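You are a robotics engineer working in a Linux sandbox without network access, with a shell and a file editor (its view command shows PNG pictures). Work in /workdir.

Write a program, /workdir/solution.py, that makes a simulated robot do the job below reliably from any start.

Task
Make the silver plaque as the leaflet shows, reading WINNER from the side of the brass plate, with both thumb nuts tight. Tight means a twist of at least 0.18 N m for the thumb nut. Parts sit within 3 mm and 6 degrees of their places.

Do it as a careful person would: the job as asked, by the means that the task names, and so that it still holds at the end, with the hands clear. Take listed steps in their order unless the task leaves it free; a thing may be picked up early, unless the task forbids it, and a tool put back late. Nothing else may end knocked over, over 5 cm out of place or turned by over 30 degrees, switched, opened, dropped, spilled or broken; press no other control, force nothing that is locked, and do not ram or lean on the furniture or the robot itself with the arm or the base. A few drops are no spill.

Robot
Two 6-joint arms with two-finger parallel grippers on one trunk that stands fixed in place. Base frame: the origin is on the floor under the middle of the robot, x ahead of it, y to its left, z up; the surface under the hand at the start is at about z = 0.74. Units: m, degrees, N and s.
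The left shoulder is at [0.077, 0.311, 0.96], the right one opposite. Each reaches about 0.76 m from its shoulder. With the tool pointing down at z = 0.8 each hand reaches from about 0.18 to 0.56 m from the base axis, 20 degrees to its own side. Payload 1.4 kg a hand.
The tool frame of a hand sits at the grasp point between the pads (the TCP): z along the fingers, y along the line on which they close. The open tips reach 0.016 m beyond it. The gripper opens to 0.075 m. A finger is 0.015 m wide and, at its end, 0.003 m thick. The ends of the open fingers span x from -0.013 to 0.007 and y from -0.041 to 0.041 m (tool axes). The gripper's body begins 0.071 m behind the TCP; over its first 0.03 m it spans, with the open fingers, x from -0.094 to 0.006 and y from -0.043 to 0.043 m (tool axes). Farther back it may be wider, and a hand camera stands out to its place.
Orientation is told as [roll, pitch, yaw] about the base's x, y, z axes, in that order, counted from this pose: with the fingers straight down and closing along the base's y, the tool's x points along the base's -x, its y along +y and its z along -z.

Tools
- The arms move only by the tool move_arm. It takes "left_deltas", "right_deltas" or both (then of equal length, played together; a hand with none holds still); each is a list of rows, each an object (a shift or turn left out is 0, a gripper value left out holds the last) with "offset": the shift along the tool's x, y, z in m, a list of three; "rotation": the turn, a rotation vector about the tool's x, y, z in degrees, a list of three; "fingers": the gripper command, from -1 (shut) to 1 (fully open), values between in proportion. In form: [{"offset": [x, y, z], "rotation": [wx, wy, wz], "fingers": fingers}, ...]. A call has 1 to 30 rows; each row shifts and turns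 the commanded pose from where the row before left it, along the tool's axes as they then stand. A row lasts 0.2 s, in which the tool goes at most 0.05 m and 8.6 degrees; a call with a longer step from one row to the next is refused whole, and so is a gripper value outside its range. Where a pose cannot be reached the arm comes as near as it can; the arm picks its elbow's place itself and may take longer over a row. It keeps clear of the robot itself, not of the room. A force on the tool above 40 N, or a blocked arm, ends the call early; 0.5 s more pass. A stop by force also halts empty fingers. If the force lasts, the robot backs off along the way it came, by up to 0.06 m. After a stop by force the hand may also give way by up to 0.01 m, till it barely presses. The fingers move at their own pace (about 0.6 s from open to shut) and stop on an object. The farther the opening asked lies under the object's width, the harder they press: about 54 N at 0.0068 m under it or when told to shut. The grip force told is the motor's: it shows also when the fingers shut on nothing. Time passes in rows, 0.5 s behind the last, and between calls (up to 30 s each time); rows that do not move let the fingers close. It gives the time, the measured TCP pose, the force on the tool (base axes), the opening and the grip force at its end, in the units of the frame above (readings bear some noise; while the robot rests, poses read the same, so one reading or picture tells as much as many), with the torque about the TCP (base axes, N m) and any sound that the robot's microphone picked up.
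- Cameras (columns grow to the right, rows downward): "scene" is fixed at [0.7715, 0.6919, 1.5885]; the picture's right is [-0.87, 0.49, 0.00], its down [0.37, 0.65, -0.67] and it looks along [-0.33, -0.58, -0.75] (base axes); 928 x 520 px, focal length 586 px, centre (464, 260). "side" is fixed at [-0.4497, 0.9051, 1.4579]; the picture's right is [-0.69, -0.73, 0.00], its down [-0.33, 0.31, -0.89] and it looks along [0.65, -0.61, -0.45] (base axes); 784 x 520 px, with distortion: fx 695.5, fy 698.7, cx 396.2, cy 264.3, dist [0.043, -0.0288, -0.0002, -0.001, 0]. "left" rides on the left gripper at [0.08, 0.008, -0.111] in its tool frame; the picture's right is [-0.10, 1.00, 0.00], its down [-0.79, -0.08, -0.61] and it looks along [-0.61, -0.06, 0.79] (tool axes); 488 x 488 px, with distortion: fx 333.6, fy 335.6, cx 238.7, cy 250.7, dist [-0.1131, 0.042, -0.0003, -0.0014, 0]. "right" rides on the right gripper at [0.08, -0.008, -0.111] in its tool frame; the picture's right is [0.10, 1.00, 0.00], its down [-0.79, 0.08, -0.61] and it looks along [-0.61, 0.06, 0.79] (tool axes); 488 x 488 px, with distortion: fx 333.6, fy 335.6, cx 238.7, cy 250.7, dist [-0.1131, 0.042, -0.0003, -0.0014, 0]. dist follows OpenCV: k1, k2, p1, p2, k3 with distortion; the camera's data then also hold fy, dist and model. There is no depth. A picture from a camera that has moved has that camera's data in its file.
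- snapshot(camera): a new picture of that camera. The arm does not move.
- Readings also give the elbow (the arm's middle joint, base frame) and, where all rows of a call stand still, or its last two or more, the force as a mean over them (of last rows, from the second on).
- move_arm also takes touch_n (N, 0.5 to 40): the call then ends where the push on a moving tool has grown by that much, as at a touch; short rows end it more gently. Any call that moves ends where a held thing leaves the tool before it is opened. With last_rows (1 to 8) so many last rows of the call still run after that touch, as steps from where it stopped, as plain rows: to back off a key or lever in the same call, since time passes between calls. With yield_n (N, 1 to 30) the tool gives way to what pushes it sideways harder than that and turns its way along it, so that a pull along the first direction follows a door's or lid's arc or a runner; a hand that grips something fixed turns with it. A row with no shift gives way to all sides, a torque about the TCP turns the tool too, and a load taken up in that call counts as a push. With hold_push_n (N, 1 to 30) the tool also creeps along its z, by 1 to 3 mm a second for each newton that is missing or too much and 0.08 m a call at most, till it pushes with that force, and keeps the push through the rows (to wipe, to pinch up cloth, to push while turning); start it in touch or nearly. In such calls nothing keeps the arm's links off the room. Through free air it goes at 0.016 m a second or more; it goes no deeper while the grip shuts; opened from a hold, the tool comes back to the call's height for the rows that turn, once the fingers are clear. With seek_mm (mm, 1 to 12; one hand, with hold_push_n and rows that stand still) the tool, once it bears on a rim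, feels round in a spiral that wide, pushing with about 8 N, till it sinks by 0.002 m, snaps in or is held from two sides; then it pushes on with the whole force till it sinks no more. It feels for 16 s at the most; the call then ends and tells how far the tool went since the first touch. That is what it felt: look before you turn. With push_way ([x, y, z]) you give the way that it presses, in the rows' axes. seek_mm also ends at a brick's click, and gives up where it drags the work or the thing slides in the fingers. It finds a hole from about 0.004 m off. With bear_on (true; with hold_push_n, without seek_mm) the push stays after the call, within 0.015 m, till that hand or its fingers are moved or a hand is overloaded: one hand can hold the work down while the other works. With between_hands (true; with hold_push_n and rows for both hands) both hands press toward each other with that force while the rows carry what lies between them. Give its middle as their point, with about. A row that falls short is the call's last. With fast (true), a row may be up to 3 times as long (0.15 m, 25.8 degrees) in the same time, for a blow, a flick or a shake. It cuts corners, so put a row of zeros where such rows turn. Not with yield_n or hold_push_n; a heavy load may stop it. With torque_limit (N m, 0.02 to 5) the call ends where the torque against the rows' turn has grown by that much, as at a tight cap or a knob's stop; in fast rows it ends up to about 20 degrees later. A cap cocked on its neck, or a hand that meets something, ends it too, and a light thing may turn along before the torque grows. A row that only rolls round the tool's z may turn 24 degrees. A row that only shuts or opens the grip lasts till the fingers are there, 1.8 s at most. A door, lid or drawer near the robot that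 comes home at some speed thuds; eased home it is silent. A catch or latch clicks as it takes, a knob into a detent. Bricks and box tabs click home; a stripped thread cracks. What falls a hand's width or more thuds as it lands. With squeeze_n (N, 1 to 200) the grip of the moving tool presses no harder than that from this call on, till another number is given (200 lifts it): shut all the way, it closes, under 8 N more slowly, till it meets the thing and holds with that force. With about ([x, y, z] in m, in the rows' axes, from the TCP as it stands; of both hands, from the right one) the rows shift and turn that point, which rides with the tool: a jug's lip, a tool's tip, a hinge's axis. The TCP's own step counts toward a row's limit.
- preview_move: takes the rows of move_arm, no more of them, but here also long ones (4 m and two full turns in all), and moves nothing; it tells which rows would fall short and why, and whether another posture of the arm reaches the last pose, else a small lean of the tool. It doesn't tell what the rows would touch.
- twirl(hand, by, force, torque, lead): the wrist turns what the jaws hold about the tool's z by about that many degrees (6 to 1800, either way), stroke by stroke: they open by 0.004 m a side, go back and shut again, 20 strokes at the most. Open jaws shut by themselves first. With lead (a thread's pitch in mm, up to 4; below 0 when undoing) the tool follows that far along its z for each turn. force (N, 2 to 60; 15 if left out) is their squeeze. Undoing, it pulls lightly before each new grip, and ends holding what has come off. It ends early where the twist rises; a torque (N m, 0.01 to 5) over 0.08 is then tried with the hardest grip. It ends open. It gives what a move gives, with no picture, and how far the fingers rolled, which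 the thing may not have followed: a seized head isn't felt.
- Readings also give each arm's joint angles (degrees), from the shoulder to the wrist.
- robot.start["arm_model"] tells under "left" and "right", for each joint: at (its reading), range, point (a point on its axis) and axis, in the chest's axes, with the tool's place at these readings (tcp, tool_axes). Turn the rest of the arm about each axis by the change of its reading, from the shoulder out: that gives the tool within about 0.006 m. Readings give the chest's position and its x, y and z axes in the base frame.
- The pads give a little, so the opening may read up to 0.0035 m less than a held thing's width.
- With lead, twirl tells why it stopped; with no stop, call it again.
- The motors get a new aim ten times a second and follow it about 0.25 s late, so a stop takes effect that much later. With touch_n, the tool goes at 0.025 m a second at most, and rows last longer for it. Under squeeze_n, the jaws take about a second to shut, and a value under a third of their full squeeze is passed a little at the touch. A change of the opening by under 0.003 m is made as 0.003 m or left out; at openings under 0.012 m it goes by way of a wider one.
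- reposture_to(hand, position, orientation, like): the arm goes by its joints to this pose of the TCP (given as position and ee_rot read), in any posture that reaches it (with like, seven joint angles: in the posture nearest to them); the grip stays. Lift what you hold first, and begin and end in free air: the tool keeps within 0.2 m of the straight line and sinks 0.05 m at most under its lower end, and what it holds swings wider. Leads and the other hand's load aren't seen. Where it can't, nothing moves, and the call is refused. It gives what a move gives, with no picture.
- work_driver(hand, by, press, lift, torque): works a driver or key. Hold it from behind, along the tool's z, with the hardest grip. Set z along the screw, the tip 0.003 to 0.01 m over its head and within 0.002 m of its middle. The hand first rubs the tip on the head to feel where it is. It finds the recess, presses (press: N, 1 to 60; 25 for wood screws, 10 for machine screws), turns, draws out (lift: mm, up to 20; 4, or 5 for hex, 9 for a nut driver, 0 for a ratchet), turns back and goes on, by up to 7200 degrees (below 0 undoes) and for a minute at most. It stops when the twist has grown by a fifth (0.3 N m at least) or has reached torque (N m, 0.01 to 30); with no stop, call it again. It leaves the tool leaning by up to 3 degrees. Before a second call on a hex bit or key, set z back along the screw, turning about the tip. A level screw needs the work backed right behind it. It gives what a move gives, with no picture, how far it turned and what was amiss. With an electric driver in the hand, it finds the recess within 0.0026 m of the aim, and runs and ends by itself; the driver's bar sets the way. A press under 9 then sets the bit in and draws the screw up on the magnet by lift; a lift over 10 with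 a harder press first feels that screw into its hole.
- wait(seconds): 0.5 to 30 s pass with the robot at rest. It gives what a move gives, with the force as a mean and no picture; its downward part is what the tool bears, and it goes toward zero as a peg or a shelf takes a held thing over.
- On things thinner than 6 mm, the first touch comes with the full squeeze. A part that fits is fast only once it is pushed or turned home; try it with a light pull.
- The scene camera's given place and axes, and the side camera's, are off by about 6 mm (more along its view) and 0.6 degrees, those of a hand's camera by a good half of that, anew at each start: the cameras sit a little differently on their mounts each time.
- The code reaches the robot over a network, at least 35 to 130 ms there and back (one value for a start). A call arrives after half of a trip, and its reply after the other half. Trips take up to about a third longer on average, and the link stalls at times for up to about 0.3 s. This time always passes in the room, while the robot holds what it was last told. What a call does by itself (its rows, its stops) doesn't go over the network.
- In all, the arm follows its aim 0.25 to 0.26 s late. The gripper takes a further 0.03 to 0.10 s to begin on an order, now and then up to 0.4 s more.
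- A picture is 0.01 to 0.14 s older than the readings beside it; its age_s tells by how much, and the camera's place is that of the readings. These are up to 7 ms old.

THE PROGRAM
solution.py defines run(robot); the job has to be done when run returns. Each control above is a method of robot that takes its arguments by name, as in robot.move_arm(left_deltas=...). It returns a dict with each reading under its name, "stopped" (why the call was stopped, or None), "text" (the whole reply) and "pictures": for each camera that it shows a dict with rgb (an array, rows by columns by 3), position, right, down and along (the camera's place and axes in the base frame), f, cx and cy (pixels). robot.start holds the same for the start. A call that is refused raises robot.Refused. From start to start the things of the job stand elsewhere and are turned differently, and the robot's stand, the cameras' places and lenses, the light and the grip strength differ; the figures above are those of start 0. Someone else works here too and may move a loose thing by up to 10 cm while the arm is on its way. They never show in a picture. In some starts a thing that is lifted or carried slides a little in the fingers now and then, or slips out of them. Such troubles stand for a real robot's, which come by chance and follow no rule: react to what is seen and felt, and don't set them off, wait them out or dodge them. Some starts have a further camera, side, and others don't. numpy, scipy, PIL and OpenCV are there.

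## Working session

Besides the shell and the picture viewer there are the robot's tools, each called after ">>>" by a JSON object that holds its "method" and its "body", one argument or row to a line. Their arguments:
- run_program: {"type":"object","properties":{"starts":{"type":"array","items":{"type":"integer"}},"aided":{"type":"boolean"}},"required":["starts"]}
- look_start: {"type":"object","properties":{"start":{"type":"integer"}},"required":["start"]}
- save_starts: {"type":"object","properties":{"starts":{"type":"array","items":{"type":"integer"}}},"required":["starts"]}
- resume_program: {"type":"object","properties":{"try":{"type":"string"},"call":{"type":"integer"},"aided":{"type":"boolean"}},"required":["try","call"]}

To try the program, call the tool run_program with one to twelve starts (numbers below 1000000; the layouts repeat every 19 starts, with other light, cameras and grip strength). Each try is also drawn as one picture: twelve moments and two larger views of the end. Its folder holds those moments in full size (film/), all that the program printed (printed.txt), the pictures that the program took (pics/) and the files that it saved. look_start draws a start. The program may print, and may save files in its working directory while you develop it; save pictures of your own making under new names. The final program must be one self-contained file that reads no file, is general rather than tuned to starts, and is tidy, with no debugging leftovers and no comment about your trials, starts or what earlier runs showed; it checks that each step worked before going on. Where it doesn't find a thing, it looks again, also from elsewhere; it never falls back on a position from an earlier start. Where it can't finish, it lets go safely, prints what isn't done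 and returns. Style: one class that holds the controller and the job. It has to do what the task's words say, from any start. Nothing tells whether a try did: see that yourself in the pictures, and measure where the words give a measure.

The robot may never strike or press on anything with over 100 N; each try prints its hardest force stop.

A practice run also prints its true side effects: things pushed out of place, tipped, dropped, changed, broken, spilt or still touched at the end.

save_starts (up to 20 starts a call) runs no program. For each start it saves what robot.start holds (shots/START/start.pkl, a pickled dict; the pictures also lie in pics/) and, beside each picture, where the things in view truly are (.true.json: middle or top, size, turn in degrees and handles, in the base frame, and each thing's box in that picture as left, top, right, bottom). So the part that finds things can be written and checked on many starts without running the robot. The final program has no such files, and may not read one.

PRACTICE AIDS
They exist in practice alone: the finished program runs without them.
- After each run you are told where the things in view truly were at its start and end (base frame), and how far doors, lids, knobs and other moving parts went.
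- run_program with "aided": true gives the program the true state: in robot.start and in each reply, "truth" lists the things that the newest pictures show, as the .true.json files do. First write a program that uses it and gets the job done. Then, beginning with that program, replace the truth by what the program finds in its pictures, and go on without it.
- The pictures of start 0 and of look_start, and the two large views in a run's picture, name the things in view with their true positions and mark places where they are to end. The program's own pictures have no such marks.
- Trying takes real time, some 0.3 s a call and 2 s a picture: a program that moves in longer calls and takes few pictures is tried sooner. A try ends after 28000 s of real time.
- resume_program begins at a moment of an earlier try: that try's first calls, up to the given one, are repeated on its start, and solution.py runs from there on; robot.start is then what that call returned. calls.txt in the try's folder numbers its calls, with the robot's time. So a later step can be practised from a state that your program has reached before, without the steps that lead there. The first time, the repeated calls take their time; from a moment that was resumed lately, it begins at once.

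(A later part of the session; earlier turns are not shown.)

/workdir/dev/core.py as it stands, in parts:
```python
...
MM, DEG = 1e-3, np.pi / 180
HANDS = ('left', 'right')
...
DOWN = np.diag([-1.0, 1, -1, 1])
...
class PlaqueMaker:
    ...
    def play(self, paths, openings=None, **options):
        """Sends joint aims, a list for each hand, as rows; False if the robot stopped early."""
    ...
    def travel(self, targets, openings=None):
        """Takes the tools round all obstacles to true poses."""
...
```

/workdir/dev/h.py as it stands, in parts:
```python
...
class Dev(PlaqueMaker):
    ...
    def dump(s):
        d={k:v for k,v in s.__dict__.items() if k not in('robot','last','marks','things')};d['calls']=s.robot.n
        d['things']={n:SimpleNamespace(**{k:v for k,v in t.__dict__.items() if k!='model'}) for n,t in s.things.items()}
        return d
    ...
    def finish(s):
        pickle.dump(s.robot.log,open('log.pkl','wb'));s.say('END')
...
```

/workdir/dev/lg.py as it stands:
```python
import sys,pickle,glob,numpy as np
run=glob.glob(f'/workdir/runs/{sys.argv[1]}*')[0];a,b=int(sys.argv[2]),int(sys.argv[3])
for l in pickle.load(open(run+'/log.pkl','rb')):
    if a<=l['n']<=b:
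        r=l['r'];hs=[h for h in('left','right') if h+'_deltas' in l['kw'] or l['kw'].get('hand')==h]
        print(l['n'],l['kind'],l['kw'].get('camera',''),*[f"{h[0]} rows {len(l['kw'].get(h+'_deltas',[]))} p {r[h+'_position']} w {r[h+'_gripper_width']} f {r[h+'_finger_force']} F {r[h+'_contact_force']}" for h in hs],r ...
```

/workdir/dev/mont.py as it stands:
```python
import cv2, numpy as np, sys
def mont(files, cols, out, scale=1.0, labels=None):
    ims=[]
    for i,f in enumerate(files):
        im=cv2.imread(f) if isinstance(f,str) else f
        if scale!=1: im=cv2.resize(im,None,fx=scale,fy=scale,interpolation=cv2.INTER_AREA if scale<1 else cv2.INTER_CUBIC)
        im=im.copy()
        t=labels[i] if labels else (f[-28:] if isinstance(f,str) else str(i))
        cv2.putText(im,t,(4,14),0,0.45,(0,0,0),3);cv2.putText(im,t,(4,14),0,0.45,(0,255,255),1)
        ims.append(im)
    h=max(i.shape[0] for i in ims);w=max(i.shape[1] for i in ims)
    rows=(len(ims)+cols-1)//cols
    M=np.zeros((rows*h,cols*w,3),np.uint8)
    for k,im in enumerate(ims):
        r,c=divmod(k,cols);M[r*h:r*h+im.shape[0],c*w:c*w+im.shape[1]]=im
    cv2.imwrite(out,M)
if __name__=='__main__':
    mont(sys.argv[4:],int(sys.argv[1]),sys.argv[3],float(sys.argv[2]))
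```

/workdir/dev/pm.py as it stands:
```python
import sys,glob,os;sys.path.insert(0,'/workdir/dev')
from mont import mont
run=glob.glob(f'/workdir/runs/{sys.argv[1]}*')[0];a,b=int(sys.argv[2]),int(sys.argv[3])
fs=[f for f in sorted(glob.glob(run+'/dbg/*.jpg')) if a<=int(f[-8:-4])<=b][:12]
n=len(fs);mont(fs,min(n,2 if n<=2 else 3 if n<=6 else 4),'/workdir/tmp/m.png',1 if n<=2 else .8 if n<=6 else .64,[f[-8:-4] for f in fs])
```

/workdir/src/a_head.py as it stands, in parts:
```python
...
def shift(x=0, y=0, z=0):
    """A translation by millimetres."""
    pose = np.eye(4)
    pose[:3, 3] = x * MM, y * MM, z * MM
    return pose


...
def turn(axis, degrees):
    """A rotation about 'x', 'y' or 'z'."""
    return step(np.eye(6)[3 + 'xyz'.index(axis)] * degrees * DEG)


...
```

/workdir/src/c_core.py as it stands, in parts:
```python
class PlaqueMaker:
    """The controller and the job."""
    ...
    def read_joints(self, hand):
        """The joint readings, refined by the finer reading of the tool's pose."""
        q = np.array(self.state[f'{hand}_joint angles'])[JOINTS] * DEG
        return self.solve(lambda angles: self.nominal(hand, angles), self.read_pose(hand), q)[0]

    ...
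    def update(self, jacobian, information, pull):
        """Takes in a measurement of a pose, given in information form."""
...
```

>>> {"method": "run_program", "body": {
  "starts": [5,27]
}}

```text
start 5: the program ran to its end; ended at 310 s after 187 calls; force stops 0; side effects: plaque nut0 is still touched; picture: runs/018_start5/film.png
truly, at the start (base frame, m): backing strip middle [0.508, 0.015, 0.765], turned -90.0 degrees; window strip middle [0.42, 0.015, 0.765], turned -90.0 degrees; star tile middle [0.595, -0.233, 0.759], turned -7.0 degrees; letter w tile middle [0.42, 0.265, 0.759], turned 0.0 degrees; letter i tile middle [0.636, -0.286, 0.759], turned -14.0 degrees; letter n tile middle [0.396, 0.362, 0.759], turned -160.0 degrees; letter n tile middle [0.475, -0.233, 0.759], turned -171.0 degrees; letter e tile middle [0.698, 0.353, 0.759], turned -154.0 degrees; letter r tile middle [0.6, 0.257, 0.759], turned 11.0 degrees; star tile middle [0.373, -0.28, 0.759], turned -145.0 degrees; thumb nut middle [0.701, 0.29, 0.76], turned 114.0 degrees; thumb nut middle [0.514, -0.339, 0.76], turned 42.0 degrees; letter t tile middle [0.42, -0.235, 0.759], turned 180.0 degrees; strip rest middle [0.465, 0.015, 0.755], turned -90.0 degrees; letter l tile middle [0.49, 0.265, 0.759], turned -90.0 degrees; plaque base middle [0.622, 0.015, 0.775], turned -90.0 degrees
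truly, at the end (base frame, m): backing strip middle [0.456, 0.016, 0.787], turned -90.0 degrees; window strip middle [0.456, 0.016, 0.795], turned -90.0 degrees; star tile middle [0.595, -0.233, 0.759], turned -7.0 degrees; letter w tile middle [0.42, 0.265, 0.759], turned 0.0 degrees; letter i tile middle [0.636, -0.286, 0.759], turned -14.0 degrees; letter n tile middle [0.396, 0.362, 0.759], turned -160.0 degrees; letter n tile middle [0.475, -0.233, 0.759], turned -171.0 degrees; letter e tile middle [0.698, 0.353, 0.759], turned -154.0 degrees; letter r tile middle [0.6, 0.257, 0.759], turned 11.0 degrees; star tile middle [0.373, -0.28, 0.759], turned -145.0 degrees; thumb nut middle [0.456, 0.187, 0.822], turned -143.0 degrees; thumb nut middle [0.514, -0.339, 0.76], turned 42.0 degrees; letter l tile middle [0.49, 0.265, 0.759], turned -90.0 degrees; plaque base middle [0.443, 0.016, 0.785], turned -90.0 degrees; strip rest middle [0.463, 0.016, 0.755], turned -91.0 degrees; plaque project board middle [0.64, 0.015, 0.744], turned -90.0 degrees
[31 t=64 real=53] ['N 1', 'W 2', 'L 3', 'R 4', 'nut 5', 'E 6', 'star 7', 'T 8', 'N 9', 'I 10', 'nut 11', 'star 12']
[82 t=136 real=135] holes [-1.3 -1.8 33.5 -1.3 -0.6 35.9]
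[86 t=143 real=145] holes [-0.3 -1.7 17.9 -0.3 -1.3 21.5]
[93 t=150 real=155] seated [ 0.1 -0.2 -2.1  0.1 -0.6  0.1]
[107 t=170 real=178] holes [-0.9  2.3 38.  -0.9  0.6 39.3]
[111 t=177 real=191] holes [-0.1 -0.2 19.2 -0.1 -0.3 19.5]
[118 t=184 real=201] seated [0.2 0.4 8.  0.2 0.  7.9]
[139 t=211 real=239] CHECKPOINT front
[147 t=229 real=252] fetch nut 5 left False 5.3 44.0
[161 t=252 real=277] fetch nut 5 left True -0.0 44.0
[166 t=266 real=294] nut [-2.   1.1 13. ]
[169 t=272 real=305] nut [-2.1 -0.1 13.3]
[172 t=278 real=318] nut [-2.   0.1 13.3]
[175 t=285 real=329] nut [-2.9 -0.4 13.2]
[178 t=291 real=341] nut [-2.6 -0.1 13.1]
[181 t=297 real=352] nut [-3.   0.6 13.2]
[184 t=304 real=364] nut [-3.   0.  13.1]
[187 t=310 real=377] nut [-2.1 -0.6 13.2]
Traceback (most recent call last):
  File "solution.py", line 17, in run
    m.screw(name,move.hand)
                 ^^^^^^^^^
AttributeError: 'NoneType' object has no attribute 'hand'
[187 t=310 real=377] END

start 27: the program ran to its end; ended at 710 s after 385 calls; force stops 0; side effects: none; picture: runs/018_start27/film.png
truly, at the start (base frame, m): backing strip middle [0.558, 0.015, 0.765], turned -90.0 degrees; window strip middle [0.47, 0.015, 0.765], turned -90.0 degrees; star tile middle [0.744, -0.245, 0.759], turned -58.0 degrees; letter w tile middle [0.47, 0.265, 0.759], turned 0.0 degrees; letter i tile middle [0.429, -0.287, 0.759], turned -65.0 degrees; letter n tile middle [0.505, 0.35, 0.759], turned -167.0 degrees; letter n tile middle [0.517, -0.215, 0.759], turned -176.0 degrees; letter e tile middle [0.759, 0.266, 0.759], turned 117.0 degrees; letter r tile middle [0.559, 0.322, 0.759], turned 58.0 degrees; star tile middle [0.544, -0.332, 0.759], turned 115.0 degrees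; thumb nut middle [0.684, 0.39, 0.752], turned 173.0 degrees; thumb nut middle [0.491, -0.337, 0.76], turned 86.0 degrees; letter t tile middle [0.47, -0.235, 0.759], turned -180.0 degrees; strip rest middle [0.515, 0.015, 0.755], turned -90.0 degrees; letter l tile middle [0.54, 0.265, 0.759], turned -90.0 degrees; plaque base middle [0.672, 0.015, 0.775], turned -90.0 degrees
truly, at the end (base frame, m): backing strip middle [0.502, 0.013, 0.787], turned -91.0 degrees; window strip middle [0.501, 0.013, 0.795], turned -91.0 degrees; star tile middle [0.744, -0.245, 0.759], turned -58.0 degrees; letter w tile middle [0.502, 0.101, 0.801], turned -91.0 degrees; letter i tile middle [0.502, 0.065, 0.801], turned 90.0 degrees; letter n tile middle [0.501, 0.031, 0.801], turned 89.0 degrees; letter n tile middle [0.517, -0.215, 0.759], turned -176.0 degrees; letter e tile middle [0.759, 0.266, 0.759], turned 117.0 degrees; letter r tile middle [0.559, 0.322, 0.759], turned 58.0 degrees; star tile middle [0.544, -0.332, 0.759], turned 115.0 degrees; thumb nut middle [0.503, 0.18, 0.81], turned -132.0 degrees; thumb nut middle [0.491, -0.337, 0.76], turned 86.0 degrees; plaque base middle [0.488, 0.012, 0.785], turned -91.0 degrees; strip rest middle [0.515, 0.014, 0.755], turned -90.0 degrees; plaque project board middle [0.69, 0.015, 0.744], turned -90.0 degrees; letter l tile middle [0.54, 0.265, 0.759], turned -90.0 degrees
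ue lag [0.33, -0.97, 1.08, -0.66, -0.57, -1.01] at [ 0.4 -1.   2.6  0.4  0.3 -0.5] w 27.0 10.2 [-0.05, -0.1, 0.05]
[295 t=531 real=671]   seen True True nut [-167.     0.3   17.6   -0.6    0.2] base [  4.5 -15.2  34.3   0.6  -0.3   0.4] miss 2.1
[296 t=537 real=686] stroke 29 True lag [0.44, -0.29, 0.71, -0.47, -0.84, -0.59] at [ 1.5 -0.6 -1.2 -0.   0.3 -0.2] w 25.8 8.9 [0.11, 0.09, 0.1]
[305 t=549 real=697]   seen True True nut [-167.     0.2   16.8   -0.6    0.1] base [  4.8 -15.5  34.4   0.6  -0.3   0.4] miss 1.6
[306 t=557 real=710] stroke 29 True lag [0.19, -0.78, 0.72, 0.06, 0.16, -1.52] at [-2.7  0.1  3.1 -0.1 -0.4 -0.9] w 26.2 11.2 [-0.03, -0.01, 0.19]
[310 t=564 real=716]   seen True True nut [-166.9    0.2   16.6   -0.6    0.1] base [  5.1 -15.4  34.3   0.6  -0.3   0.3] miss 2.5
[311 t=573 real=731] stroke 29 True lag [-0.3, -0.89, 1.09, -0.58, 0.92, -1.43] at [-11.1  -0.2   3.1   0.3  -1.3  -0.1] w 25.5 7.8 [-0.04, -0.02, 0.13]
[315 t=580 real=737]   seen True True nut [-166.9    0.2   16.6   -0.6    0.1] base [  5.1 -16.   34.3   0.6  -0.3   0.2] miss 2.1
316 move_arm STOPPED stopped in row 28 (left hand): the held thing left the tool; the commanded pose is now the measured one | time: 589.0 left_position: [0.4935, 0.1634, 0.8217] left_ee_rot: [-1.8, -1.8, -112.9] left_contact_force: [0.0, 0.8, 0.3] left_torque: [0.0, 0.04, 0.0] left_gripper_width: 0.0 left_finger_force: 0.1 left_joint angles: [22.4, 48.6, 0.0, 71.5, 61.7, 88.2, -90.6]
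[317 t=590 real=752] stroke 29 False lag [-0.06, 0.02, -0.04, 0.02, -0.0, 0.04] at [-16.3  -1.    4.6   0.2  -2.2   1. ] w 0.0 0.1 [0.0, -0.01, -0.02]
[317 t=590 real=752] CHECKPOINT screwed
[320 t=594 real=754] CHECKPOINT nuts
[326 t=606 real=762] fetch W 3 left True 2.7 47.0
[332 t=618 real=778] tile [ 1.4 -0.7  1.4 -0.  -0.4 -0.1]
[336 t=622 real=785] tile in True [ 0.2 -0.6 -0.5 -0.4 -0.6  0.1]
[336 t=622 real=785] True
[347 t=642 real=799] fetch I 8 right True 4.5 47.0
[353 t=655 real=817] tile [-4.6 -1.2  7.2  0.  -0.5 -0.3]
[357 t=662 real=828] tile [-4.4  0.5  6.9  0.  -0.2 -0.1]
[361 t=669 real=840] tile [ 2.6  0.8  1.8 -0.4 -1.3  0.2]
[365 t=673 real=847] tile in True [ 1.4  0.4 -0.7  0.6 -0.5  0.5]
[365 t=673 real=847] True
[371 t=687 real=856] fetch N 1 left True 3.6 47.0
[377 t=700 real=869] tile [-1.5 -2.5  6.7 -0.5 -0.3  0.2]
[381 t=706 real=879] tile [ 1.8 -1.1  1.1  0.  -0.6 -0.1]
[385 t=710 real=884] tile in True [ 0.5 -0.8 -0.9 -0.6 -0.7 -0.3]
[385 t=710 real=884] True
[385 t=710 real=884] END
```

```bash
cd /workdir; grep -v "^ *File\|^Trace" runs/018_start27/printed.txt | cut -c1-230 | head -62
```

```text
[31 t=68 real=55] ['N 1', 'R 2', 'W 3', 'L 4', 'E 6', 'nut 7', 'I 8', 'T 9', 'star 10', 'N 11', 'nut 12', 'star 13']
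[75 t=138 real=134] holes [ 2.3 -0.3 38.   2.3  2.7 38.1]
[79 t=145 real=143] holes [ 1.1 -0.6 18.   1.1 -0.5 16.9]
[86 t=152 real=153] seated [-1.4 -0.3 -0.3 -1.4 -0.2 -0.5]
[98 t=172 real=176] holes [ 2.8 -2.6 36.6  2.7  0.6 38.2]
[102 t=179 real=188] holes [ 1.9  1.2 27.6  1.9  2.  27.6]
[106 t=186 real=198] holes [ 1.3  1.8 27.9  1.3  2.  27.7]
[110 t=192 real=210] holes [ 1.4  1.6 27.3  1.4  1.1 27.4]
[114 t=199 real=221] holes [ 1.9  1.5 27.3  1.9  1.  27.4]
[118 t=206 real=233] holes [ 4.5  1.9 28.5  4.5  0.8 27.9]
[122 t=212 real=244] holes [-0.2 -0.5 18.3 -0.2 -0.3 17.1]
[129 t=220 real=256] seated [-0.  -0.4  7.7 -0.  -0.5  7.6]
[149 t=247 real=299] CHECKPOINT front
[162 t=269 real=319] fetch nut 7 left False 13.6 35
[178 t=297 real=342] fetch nut 7 left False 5.7 44.0
[194 t=325 real=368] fetch nut 7 left True 0.1 44.0
[200 t=340 real=388] nut [ 2.1 -3.8 11.7]
[203 t=346 real=399] nut [ 1.4 -2.2 11.4]
[206 t=352 real=410] nut [ 2.  -2.1 11.3]
[209 t=359 real=421] nut [-0.1 -4.5 11.7]
[212 t=365 real=432] nut [ 0.6 -3.  11.3]
[215 t=371 real=443] nut [ 2.4 -4.4 11.3]
[218 t=378 real=455] nut [ 1.  -0.6  6.4]
[218 t=378 real=455] CHECKPOINT nut on
[224 t=386 real=463]   seen True True nut [-167.     0.8   24.1   -1.2    0.5] base [  2.3 -14.3  34.8   1.2  -0.4   0.3] miss 1.6
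[225 t=392 real=477] stroke 29 True lag [0.29, -0.92, 1.51, -0.84, -0.24, -0.86] at [-0.   0.9  0.6  0.1  0.2 -0.4] w 27.7 10.0 [-0.04, -0.13, 0.04]
[230 t=400 real=485]   seen True True nut [-167.     0.7   23.3   -1.2    0.5] base [  2.6 -13.7  34.6   1.1  -0.3   0.2] miss 1.4
[231 t=407 real=500] stroke 29 True lag [0.42, -0.79, 0.92, -0.27, -0.39, -0.73] at [ 1.3  0.4  2.1 -0.   0.3 -0.4] w 25.8 7.9 [-0.09, -0.1, 0.07]
[235 t=414 real=508]   seen True True nut [-167.1    0.7   22.4   -1.2    0.3] base [  2.7 -13.6  34.6   1.   -0.3  -0. ] miss 2.2
[236 t=420 real=521] stroke 29 True lag [0.34, -1.03, 1.37, -1.11, -0.46, -0.93] at [ 0.  -1.3  2.2  0.6  0.1 -0.5] w 27.4 9.4 [-0.11, -0.1, 0.11]
[245 t=432 real=530]   seen True True nut [-167.1    0.5   21.7   -0.9    0.3] base [  3.  -13.9  34.5   1.   -0.3   0.1] miss 2.2
[246 t=438 real=543] stroke 29 True lag [0.41, -0.6, 1.31, -0.98, -0.74, -0.93] at [ 1.4 -0.4 -1.1  0.1  0.4 -0.6] w 25.8 12.0 [0.02, 0.02, 0.06]
[255 t=450 real=554]   seen True True nut [-167.1    0.3   21.    -0.9    0.2] base [  3.4 -14.2  34.4   0.9  -0.3   0.1] miss 2.0
[256 t=456 real=567] stroke 29 True lag [0.18, -0.72, 0.92, -0.36, -0.5, -1.03] at [-0.7  0.   1.5  0.   0.2 -0.4] w 27.4 12.2 [0.01, 0.01, 0.07]
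[263 t=466 real=576]   seen True True nut [-167.1    0.3   20.4   -0.8    0.2] base [  3.4 -14.2  34.4   0.8  -0.3   0.2] miss 1.6
[264 t=472 real=590] stroke 29 True lag [0.2, -0.32, 0.14, 0.48, -0.41, -0.7] at [-1.   0.6  1.7 -0.4  0.  -0.1] w 27.0 10.3 [0.1, 0.02, 0.1]
[272 t=483 real=601]   seen True True nut [-167.     0.3   19.7   -0.9    0.2] base [  3.7 -14.1  34.3   0.8  -0.3   0. ] miss 2.0
[273 t=489 real=615] stroke 29 True lag [0.27, -0.91, 0.43, 0.22, -0.35, -1.06] at [-0.6 -0.6  5.1  0.1 -0.  -0.6] w 25.8 8.3 [0.01, -0.07, 0.07]
[280 t=498 real=623]   seen True True nut [-167.     0.3   19.    -0.7    0.2] base [  4.1 -14.3  34.4   0.7  -0.3   0.2] miss 1.0
[281 t=505 real=638] stroke 29 True lag [0.23, -0.58, 0.84, -0.52, -0.23, -0.74] at [-1.1 -0.5  0.8  0.1 -0.  -0.2] w 27.4 13.8 [0.08, 0.12, 0.02]
[285 t=512 real=646]   seen True True nut [-167.1    0.3   18.2   -0.6    0.1] base [  4.3 -14.9  34.4   0.7  -0.3   0.2] miss 2.1
[286 t=518 real=658] stroke 29 True lag [0.33, -0.97, 1.08, -0.66, -0.57, -1.01] at [ 0.4 -1.   2.6  0.4  0.3 -0.5] w 27.0 10.2 [-0.05, -0.1, 0.05]
[295 t=531 real=671]   seen True True nut [-167.     0.3   17.6   -0.6    0.2] base [  4.5 -15.2  34.3   0.6  -0.3   0.4] miss 2.1
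[296 t=537 real=686] stroke 29 True lag [0.44, -0.29, 0.71, -0.47, -0.84, -0.59] at [ 1.5 -0.6 -1.2 -0.   0.3 -0.2] w 25.8 8.9 [0.11, 0.09, 0.1]
[305 t=549 real=697]   seen True True nut [-167.     0.2   16.8   -0.6    0.1] base [  4.8 -15.5  34.4   0.6  -0.3   0.4] miss 1.6
[306 t=557 real=710] stroke 29 True lag [0.19, -0.78, 0.72, 0.06, 0.16, -1.52] at [-2.7  0.1  3.1 -0.1 -0.4 -0.9] w 26.2 11.2 [-0.03, -0.01, 0.19]
[310 t=564 real=716]   seen True True nut [-166.9    0.2   16.6   -0.6    0.1] base [  5.1 -15.4  34.3   0.6  -0.3   0.3] miss 2.5
[311 t=573 real=731] stroke 29 True lag [-0.3, -0.89, 1.09, -0.58, 0.92, -1.43] at [-11.1  -0.2   3.1   0.3  -1.3  -0.1] w 25.5 7.8 [-0.04, -0.02, 0.13]
[315 t=580 real=737]   seen True True nut [-166.9    0.2   16.6   -0.6    0.1] base [  5.1 -16.   34.3   0.6  -0.3   0.2] miss 2.1
316 move_arm STOPPED stopped in row 28 (left hand): the held thing left the tool; the commanded pose is now the measured one | time: 589.0 left_position: [0.4935, 0.1634, 0.8217] left_ee_rot: [-1.8, -1.8, -112.9] left_contact_forc
[317 t=590 real=752] stroke 29 False lag [-0.06, 0.02, -0.04, 0.02, -0.0, 0.04] at [-16.3  -1.    4.6   0.2  -2.2   1. ] w 0.0 0.1 [0.0, -0.01, -0.02]
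[317 t=590 real=752] CHECKPOINT screwed
[320 t=594 real=754] CHECKPOINT nuts
[326 t=606 real=762] fetch W 3 left True 2.7 47.0
[332 t=618 real=778] tile [ 1.4 -0.7  1.4 -0.  -0.4 -0.1]
[336 t=622 real=785] tile in True [ 0.2 -0.6 -0.5 -0.4 -0.6  0.1]
[336 t=622 real=785] True
[347 t=642 real=799] fetch I 8 right True 4.5 47.0
[353 t=655 real=817] tile [-4.6 -1.2  7.2  0.  -0.5 -0.3]
[357 t=662 real=828] tile [-4.4  0.5  6.9  0.  -0.2 -0.1]
[361 t=669 real=840] tile [ 2.6  0.8  1.8 -0.4 -1.3  0.2]
[365 t=673 real=847] tile in True [ 1.4  0.4 -0.7  0.6 -0.5  0.5]
```

```bash
cd /workdir; timeout 60 python dev/pm.py 018_start5 160 175; python dev/lg.py 018_start5 160 175
```

```text
160 move_arm  l rows 1 p [0.4786, 0.3495, 0.776] w 0.027 f 26.7 F [-0.4, -0.9, 0.6] 
161 move_arm  l rows 7 p [0.4804, 0.3529, 0.8088] w 0.027 f 26.6 F [0.1, 0.1, -2.3] 
162 move_arm  l rows 29 p [0.4577, 0.1867, 0.8604] w 0.0253 f 31.6 F [0.5, 0.4, 0.3] 
163 snapshot left 
164 move_arm  l rows 5 p [0.4604, 0.1853, 0.8459] w 0.0252 f 31.5 F [-4.6, 0.0, 0.9] 
165 move_arm  l rows 21 p [0.4627, 0.1877, 0.8422] w 0.0252 f 31.3 F [4.3, -1.1, 4.1] 
166 snapshot left 
167 move_arm  l rows 3 p [0.4581, 0.1877, 0.8449] w 0.0252 f 31.9 F [2.6, -0.7, -0.5] 
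168 move_arm  l rows 21 p [0.4615, 0.1882, 0.8424] w 0.0252 f 31.4 F [6.7, -0.9, 1.5] 
169 snapshot left 
170 move_arm  l rows 3 p [0.4602, 0.1879, 0.8466] w 0.0252 f 31.0 F [0.0, 0.6, -2.3] 
171 move_arm  l rows 21 p [0.4616, 0.1873, 0.8425] w 0.0252 f 31.6 F [5.3, -0.4, 3.0] 
172 snapshot left 
173 move_arm  l rows 3 p [0.461, 0.1864, 0.8484] w 0.0252 f 30.7 F [-1.1, 0.0, -1.9] 
174 move_arm  l rows 21 p [0.4613, 0.1883, 0.8426] w 0.0252 f 31.4 F [4.6, -1.0, 3.7] 
175 snapshot left 
```

View /workdir/tmp/m.png

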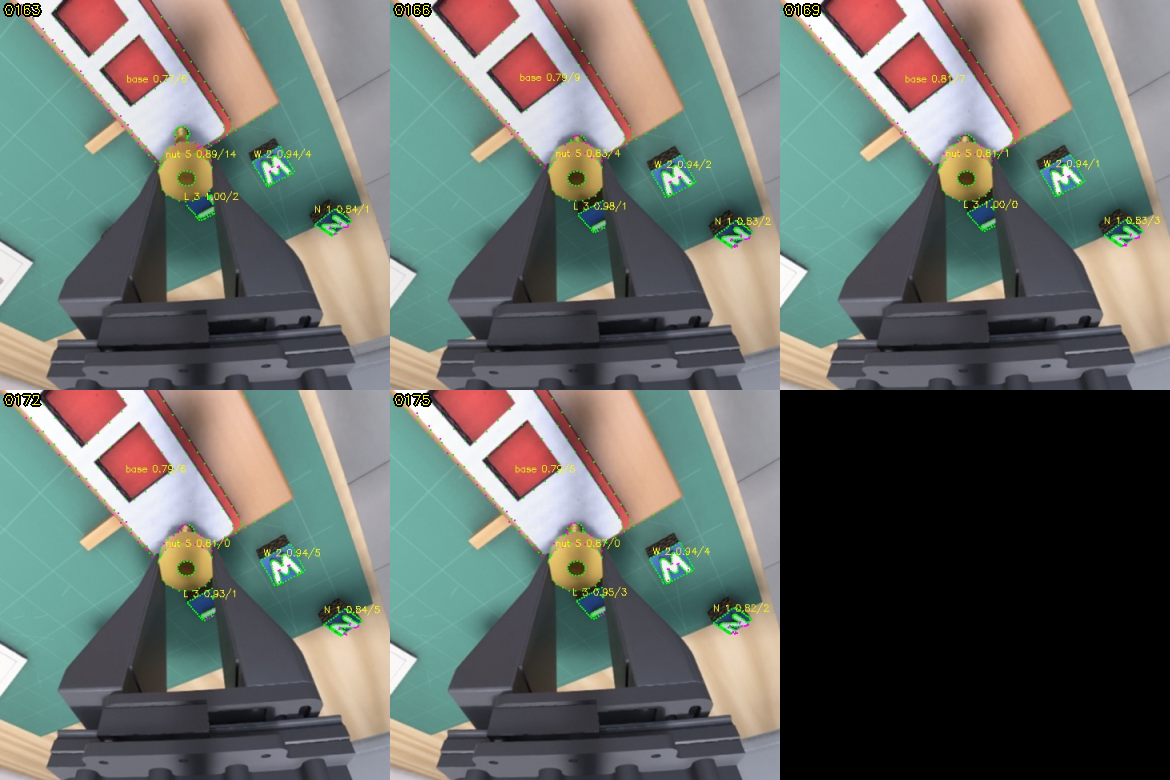

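```bash
cd /workdir; cat > tmp/t22.py <<'E'
import sys;sys.path.insert(0,'/workdir/dev')
from off import *
import matplotlib
E
python -c "import matplotlib" 2>&1 | tail -1
cat > tmp/t22.py <<'E'
import sys;sys.path.insert(0,'/workdir/dev')
from off import *
def ck(f):
    d=pickle.load(open(f,'rb'));m=PlaqueMaker.__new__(PlaqueMaker);m.__dict__.update(d);return m
for run in ('018_start27',):
    m=ck(sorted(glob.glob(f'/workdir/runs/{run}/ck_*'))[0]);L=pickle.load(open(f'/workdir/runs/{run}/log.pkl','rb'))
    print({h:m.arms[h].lag/DEG for h in HANDS})
    prev=None;k=0
    for l in L:
        m.state=l['r']
        if 'left_joint angles' not in l['r']: continue
        q={h:m.read_joints(h) for h in HANDS}
        for h in HANDS:
            rows=l['kw'].get(h+'_deltas',[])
            if prev and len(rows)==1 and 'fingers' not in rows[0] and 236<l['n']<296:
                print(l['n'],h[0],'ask',(l['aim'][h]-prev[h])/DEG,'got',(q[h]-prev[h])/DEG,'left',((l['aim'][h]-q[h])/DEG)[3:5])
        prev=q
E
timeout 100 python tmp/t22.py
```

```text
ModuleNotFoundError: No module named 'matplotlib'
{'left': array([0.36, 0.89, 0.74, 0.51, 0.55, 0.44]), 'right': array([0.28, 0.93, 0.72, 0.51, 0.47, 0.4 ])}
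242 l ask [0.   0.   0.   1.12 1.03 0.  ] got [ 0.05 -0.08  0.29  0.4   0.21  0.17] left [0.71 0.81]
243 l ask [ 0.    0.    0.   -0.76  1.42  0.  ] got [ 0.04  0.17 -0.01 -0.3   0.79  0.15] left [-0.45  0.63]
250 l ask [0.   0.   0.   0.   1.12 0.  ] got [ 0.04 -0.05  0.37 -0.22  0.28  0.15] left [0.22 0.84]
251 l ask [ 0.    0.    0.   -0.83  1.21  0.  ] got [ 0.08 -0.08  0.1  -0.8   0.48  0.06] left [-0.03  0.73]
252 l ask [0.   0.   0.   0.96 1.05 0.  ] got [-0.    0.03 -0.07  0.54  0.25  0.02] left [0.41 0.8 ]
254 l ask [0.   0.   0.   0.   1.26 0.  ] got [ 0.22 -0.08  0.12 -0.08  0.54 -0.07] left [0.08 0.72]
262 l ask [0.   0.   0.   0.   1.34 0.  ] got [ 0.06  0.03  0.16 -0.35  0.48 -0.03] left [0.35 0.86]
268 l ask [0.   0.   0.   0.   1.43 0.  ] got [ 0.06 -0.04  0.18  0.11  0.76 -0.01] left [-0.11  0.67]
269 l ask [ 0.    0.    0.   -0.81  1.24  0.  ] got [ 0.07  0.   -0.   -0.59  0.41  0.06] left [-0.22  0.83]
271 l ask [ 0.    0.    0.   -0.77  1.34  0.  ] got [ 0.14 -0.09  0.25 -0.66  0.7   0.04] left [-0.1   0.64]
277 l ask [0.   0.   0.   0.   1.15 0.  ] got [-0.06  0.14 -0.05  0.01  0.29 -0.15] left [-0.01  0.86]
293 l ask [ 0.    0.    0.   -0.88  1.52  0.  ] got [ 0.1   0.05  0.32 -0.99  0.95  0.11] left [0.11 0.57]
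```

```bash
cd /workdir; cp solution.py tmp/flow018.py; cat > solution.py <<'E'
import sys; sys.path.insert(0,'/workdir/dev')
from h import *
def run(robot):
    m=Dev(robot,400);out=[]
    m.travel({h:shift(440,190*m.arms[h].side,900)@turn('z',30*m.arms[h].side)@DOWN for h in HANDS})
    def go(d):
        m.play({h:[m.arms[h].aim+d[h]*DEG] for h in HANDS})
        out.append([[m.arms[h].aim/DEG,m.arms[h].q/DEG] for h in HANDS])
    size=np.array([.12,.25,.25,.18,.18,.18])
    for sign,n in((0,2),(1,12),(-1,14),(1,4),(-1,3),(1,10)):
        for _ in range(n): go({'left':sign*size,'right':sign*size*[0,0,0,1.5,1.5,0]})
    pickle.dump(np.array(out),open('stairs.pkl','wb'));m.finish()
E
```

```text
(no output)
```

>>> {"method": "run_program", "body": {
  "starts": [27]
}}

```text
start 27: the program ran to its end; ended at 42 s after 46 calls; force stops 0; side effects: none; picture: runs/019_start27/film.png
truly, at the start (base frame, m): backing strip middle [0.558, 0.015, 0.765], turned -90.0 degrees; window strip middle [0.47, 0.015, 0.765], turned -90.0 degrees; star tile middle [0.744, -0.245, 0.759], turned -58.0 degrees; letter w tile middle [0.47, 0.265, 0.759], turned 0.0 degrees; letter i tile middle [0.429, -0.287, 0.759], turned -65.0 degrees; letter n tile middle [0.505, 0.35, 0.759], turned -167.0 degrees; letter n tile middle [0.517, -0.215, 0.759], turned -176.0 degrees; letter e tile middle [0.759, 0.266, 0.759], turned 117.0 degrees; letter r tile middle [0.559, 0.322, 0.759], turned 58.0 degrees; star tile middle [0.544, -0.332, 0.759], turned 115.0 degrees; thumb nut middle [0.684, 0.39, 0.752], turned 173.0 degrees; thumb nut middle [0.491, -0.337, 0.76], turned 86.0 degrees; letter t tile middle [0.47, -0.235, 0.759], turned -180.0 degrees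; strip rest middle [0.515, 0.015, 0.755], turned -90.0 degrees; letter l tile middle [0.54, 0.265, 0.759], turned -90.0 degrees; plaque base middle [0.672, 0.015, 0.775], turned -90.0 degrees
truly, at the end (base frame, m): backing strip middle [0.558, 0.015, 0.765], turned -90.0 degrees; window strip middle [0.47, 0.015, 0.765], turned -90.0 degrees; star tile middle [0.744, -0.245, 0.759], turned -58.0 degrees; letter w tile middle [0.47, 0.265, 0.759], turned 0.0 degrees; letter i tile middle [0.429, -0.287, 0.759], turned -65.0 degrees; letter n tile middle [0.505, 0.35, 0.759], turned -167.0 degrees; letter n tile middle [0.517, -0.215, 0.759], turned -176.0 degrees; letter e tile middle [0.759, 0.266, 0.759], turned 117.0 degrees; letter r tile middle [0.559, 0.322, 0.759], turned 58.0 degrees; star tile middle [0.544, -0.332, 0.759], turned 115.0 degrees; thumb nut middle [0.684, 0.39, 0.752], turned 173.0 degrees; thumb nut middle [0.491, -0.337, 0.76], turned 86.0 degrees; letter t tile middle [0.47, -0.235, 0.759], turned -180.0 degrees; letter l tile middle [0.54, 0.265, 0.759], turned -90.0 degrees; strip rest middle [0.515, 0.015, 0.755], turned -90.0 degrees; plaque base middle [0.672, 0.015, 0.775], turned -90.0 degrees
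[46 t=42 real=32] END
```

```bash
cd /workdir; python - <<'E'
import pickle,numpy as np
np.set_printoptions(precision=2,suppress=True,linewidth=200,floatmode='fixed',sign=' ')
o=pickle.load(open('runs/019_start27/stairs.pkl','rb'))
for k in range(1,len(o)):
    print(np.sign(o[k,0,0,0]-o[k-1,0,0,0]),'dq',o[k,0,1]-o[k-1,0,1],'lead',o[k,0,0]-o[k,0,1],'| R',(o[k,1,1]-o[k-1,1,1])[1:5],(o[k,1,0]-o[k,1,1])[3:5])
E
```

```text
0.0 dq [-0.00 -0.00 -0.02  0.02 -0.00  0.00] lead [ 0.01  0.46 -0.34 -0.17 -0.11  0.08] | R [ 0.02 -0.04  0.02  0.00] [-0.72 -0.14]
1.0 dq [ 0.02  0.08  0.05 -0.13  0.00  0.02] lead [ 0.11  0.63 -0.14  0.14  0.07  0.24] | R [-0.06  0.01 -0.16 -0.08] [-0.29  0.21]
1.0 dq [ 0.15  0.39  0.04  0.19  0.10  0.15] lead [ 0.08  0.48  0.07  0.12  0.15  0.27] | R [-0.02  0.09  0.13  0.37] [-0.14  0.12]
1.0 dq [ 0.02  0.02  0.14 -0.02  0.00  0.32] lead [ 0.18  0.71  0.18  0.33  0.33  0.13] | R [ 0.02 -0.07 -0.01 -0.07] [ 0.14  0.46]
1.0 dq [ 0.14  0.37 -0.01  0.05  0.30  0.24] lead [ 0.16  0.59  0.44  0.45  0.21  0.07] | R [-0.03  0.11  0.33  0.31] [ 0.08  0.43]
1.0 dq [ 0.06  0.38  0.20  0.48 -0.03 -0.05] lead [ 0.22  0.45  0.49  0.15  0.42  0.30] | R [ 0.01 -0.05  0.10  0.22] [ 0.25  0.48]
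1.0 dq [ 0.24  0.11  0.33  0.19  0.23  0.23] lead [ 0.11  0.59  0.42  0.14  0.38  0.25] | R [ 0.03  0.00  0.24  0.30] [ 0.28  0.45]
1.0 dq [ 0.13  0.16 -0.04  0.16  0.29  0.03] lead [ 0.10  0.68  0.71  0.17  0.27  0.40] | R [-0.04  0.04  0.34  0.23] [ 0.21  0.50]
1.0 dq [-0.06  0.16  0.78 -0.02 -0.05  0.21] lead [ 0.28  0.77  0.18  0.37  0.50  0.37] | R [ 0.05 -0.06  0.14  0.29] [ 0.34  0.48]
1.0 dq [ 0.10  0.13  0.14  0.22  0.23 -0.00] lead [ 0.30  0.89  0.29  0.32  0.45  0.55] | R [ 0.01 -0.02  0.08  0.21] [ 0.53  0.53]
1.0 dq [ 0.04  0.83  0.30  0.71  0.05 -0.03] lead [ 0.38  0.31  0.24 -0.21  0.58  0.76] | R [-0.04  0.14  0.02  0.29] [ 0.78  0.51]
1.0 dq [ 0.10 -0.05  0.40 -0.06  0.24  0.50] lead [ 0.41  0.62  0.09  0.04  0.52  0.44] | R [-0.09  0.27  0.72  0.26] [ 0.33  0.52]
1.0 dq [ 0.36  0.17 -0.07  0.26  0.32  0.37] lead [ 0.16  0.70  0.41 -0.04  0.38  0.25] | R [ 0.17 -0.23  0.20  0.01] [ 0.40  0.78]
-1.0 dq [-0.06  0.14  0.01 -0.01 -0.00  0.03] lead [ 0.10  0.31  0.15 -0.22  0.21  0.03] | R [-0.08  0.17 -0.09  0.14] [ 0.22  0.38]
-1.0 dq [-0.09 -0.02 -0.08 -0.12  0.07  0.03] lead [ 0.07  0.08 -0.02 -0.28 -0.04 -0.17] | R [ 0.01 -0.02 -0.13 -0.01] [ 0.07  0.12]
-1.0 dq [-0.07  0.04 -0.02 -0.02 -0.11 -0.28] lead [ 0.02 -0.21 -0.25 -0.44 -0.11 -0.07] | R [ 0.05 -0.09  0.11 -0.06] [-0.30 -0.09]
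-1.0 dq [-0.05  0.04 -0.37 -0.03  0.06  0.07] lead [-0.05 -0.50 -0.13 -0.60 -0.35 -0.32] | R [-0.01 -0.01 -0.47 -0.37] [-0.11  0.01]
-1.0 dq [-0.04 -0.10 -0.16 -0.25 -0.18 -0.43] lead [-0.13 -0.65 -0.23 -0.53 -0.35 -0.07] | R [ 0.03 -0.05  0.09  0.07] [-0.46 -0.33]
-1.0 dq [-0.00  0.04 -0.08 -0.23 -0.15 -0.00] lead [-0.24 -0.93 -0.39 -0.48 -0.38 -0.25] | R [-0.01  0.00 -0.26 -0.30] [-0.48 -0.30]
-1.0 dq [-0.06 -0.04 -0.57 -0.02 -0.08 -0.04] lead [-0.30 -1.14 -0.07 -0.63 -0.48 -0.38] | R [ 0.05 -0.16 -0.16 -0.30] [-0.59 -0.27]
-1.0 dq [-0.13 -0.38 -0.09 -0.58 -0.37 -0.12] lead [-0.29 -1.02 -0.23 -0.23 -0.29 -0.45] | R [-0.09  0.19 -0.38 -0.16] [-0.48 -0.39]
-1.0 dq [ 0.01 -0.21 -0.12 -0.03  0.06  0.02] lead [-0.42 -1.06 -0.36 -0.38 -0.53 -0.64] | R [ 0.03 -0.01 -0.22 -0.22] [-0.53 -0.43]
-1.0 dq [-0.14 -0.45 -0.19 -0.41 -0.36 -0.63] lead [-0.40 -0.85 -0.42 -0.15 -0.35 -0.19] | R [ 0.08 -0.15 -0.12 -0.22] [-0.68 -0.48]
-1.0 dq [-0.06 -0.07 -0.44  0.01  0.05  0.05] lead [-0.46 -1.04 -0.23 -0.34 -0.58 -0.42] | R [-0.02  0.05 -0.72 -0.46] [-0.23 -0.29]
-1.0 dq [-0.09 -0.10 -0.19  0.08 -0.22 -0.09] lead [-0.49 -1.19 -0.29 -0.60 -0.54 -0.51] | R [-0.03 -0.01 -0.38 -0.16] [-0.12 -0.40]
-1.0 dq [-0.35 -0.28 -0.38 -0.17 -0.31 -0.15] lead [-0.26 -1.16 -0.16 -0.61 -0.41 -0.54] | R [-0.03  0.10 -0.07  0.00] [-0.33 -0.67]
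-1.0 dq [ 0.01 -0.37 -0.20 -0.41 -0.04 -0.28] lead [-0.39 -1.04 -0.21 -0.38 -0.55 -0.44] | R [ 0.07 -0.08 -0.31 -0.65] [-0.28 -0.29]
1.0 dq [-0.06  0.07 -0.05  0.06 -0.07 -0.06] lead [-0.21 -0.86  0.10 -0.25 -0.30 -0.20] | R [-0.11  0.27 -0.16  0.00] [ 0.15 -0.02]
1.0 dq [ 0.19 -0.01  0.03  0.33  0.09 -0.01] lead [-0.28 -0.60  0.32 -0.40 -0.21 -0.01] | R [ 0.04 -0.06  0.22  0.08] [ 0.20  0.17]
1.0 dq [ 0.02 -0.03 -0.01 -0.02 -0.07  0.02] lead [-0.18 -0.31  0.58 -0.20  0.05  0.15] | R [ 0.04 -0.00 -0.05  0.28] [ 0.52  0.16]
1.0 dq [-0.07  0.02  0.25  0.01  0.01  0.23] lead [ 0.01 -0.09  0.58 -0.03  0.21  0.10] | R [-0.04  0.11  0.01 -0.07] [ 0.78  0.50]
-1.0 dq [-0.12  0.04 -0.05  0.15  0.01 -0.02] lead [ 0.01 -0.38  0.38 -0.36  0.03 -0.06] | R [ 0.07 -0.08  0.22  0.08] [ 0.29  0.14]
-1.0 dq [ 0.09 -0.06  0.03 -0.11 -0.01 -0.01] lead [-0.20 -0.57  0.10 -0.43 -0.15 -0.23] | R [-0.03  0.05 -0.09 -0.07] [ 0.11 -0.05]
-1.0 dq [-0.17 -0.03 -0.04 -0.35 -0.02  0.03] lead [-0.16 -0.79 -0.11 -0.26 -0.31 -0.45] | R [ 0.03 -0.03 -0.13 -0.29] [-0.04 -0.03]
1.0 dq [ 0.01 -0.14  0.46 -0.32 -0.00  0.01] lead [-0.04 -0.40 -0.32  0.24 -0.13 -0.27] | R [-0.06  0.01  0.27  0.08] [-0.03  0.16]
1.0 dq [ 0.04  0.10 -0.13  0.17  0.01 -0.06] lead [ 0.03 -0.25  0.06  0.25  0.05 -0.04] | R [-0.01 -0.03  0.09  0.22] [ 0.14  0.21]
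1.0 dq [ 0.10 -0.03  0.05  0.19  0.08  0.10] lead [ 0.05  0.03  0.26  0.24  0.15  0.04] | R [-0.04  0.02 -0.06  0.07] [ 0.47  0.41]
1.0 dq [ 0.09  0.06  0.14  0.01  0.22 -0.01] lead [ 0.08  0.23  0.37  0.41  0.11  0.23] | R [ 0.06 -0.06 -0.00  0.14] [ 0.74  0.54]
1.0 dq [ 0.11  0.04  0.13  0.25  0.02  0.01] lead [ 0.09  0.44  0.49  0.34  0.27  0.41] | R [ 0.00  0.00  0.69  0.32] [ 0.32  0.50]
1.0 dq [ 0.05  0.16  0.37  0.17  0.16  0.34] lead [ 0.17  0.53  0.37  0.35  0.29  0.24] | R [-0.09  0.11 -0.17  0.13] [ 0.77  0.63]
1.0 dq [-0.02  0.40  0.22  0.16  0.10 -0.03] lead [ 0.30  0.38  0.40  0.37  0.37  0.45] | R [ 0.11 -0.08  0.73  0.53] [ 0.31  0.37]
1.0 dq [ 0.16  0.04  0.88  0.07  0.17  0.14] lead [ 0.27  0.59 -0.23  0.49  0.38  0.49] | R [ 0.01 -0.10  0.15  0.22] [ 0.44  0.42]
1.0 dq [-0.00 -0.05  0.22  0.03  0.08 -0.00] lead [ 0.39  0.89 -0.20  0.63  0.48  0.67] | R [ 0.00 -0.07  0.55  0.24] [ 0.16  0.46]
1.0 dq [ 0.31  0.14  0.01  0.35  0.33  0.61] lead [ 0.20  1.00  0.04  0.47  0.33  0.24] | R [-0.03  0.03 -0.01  0.14] [ 0.44  0.58]
```

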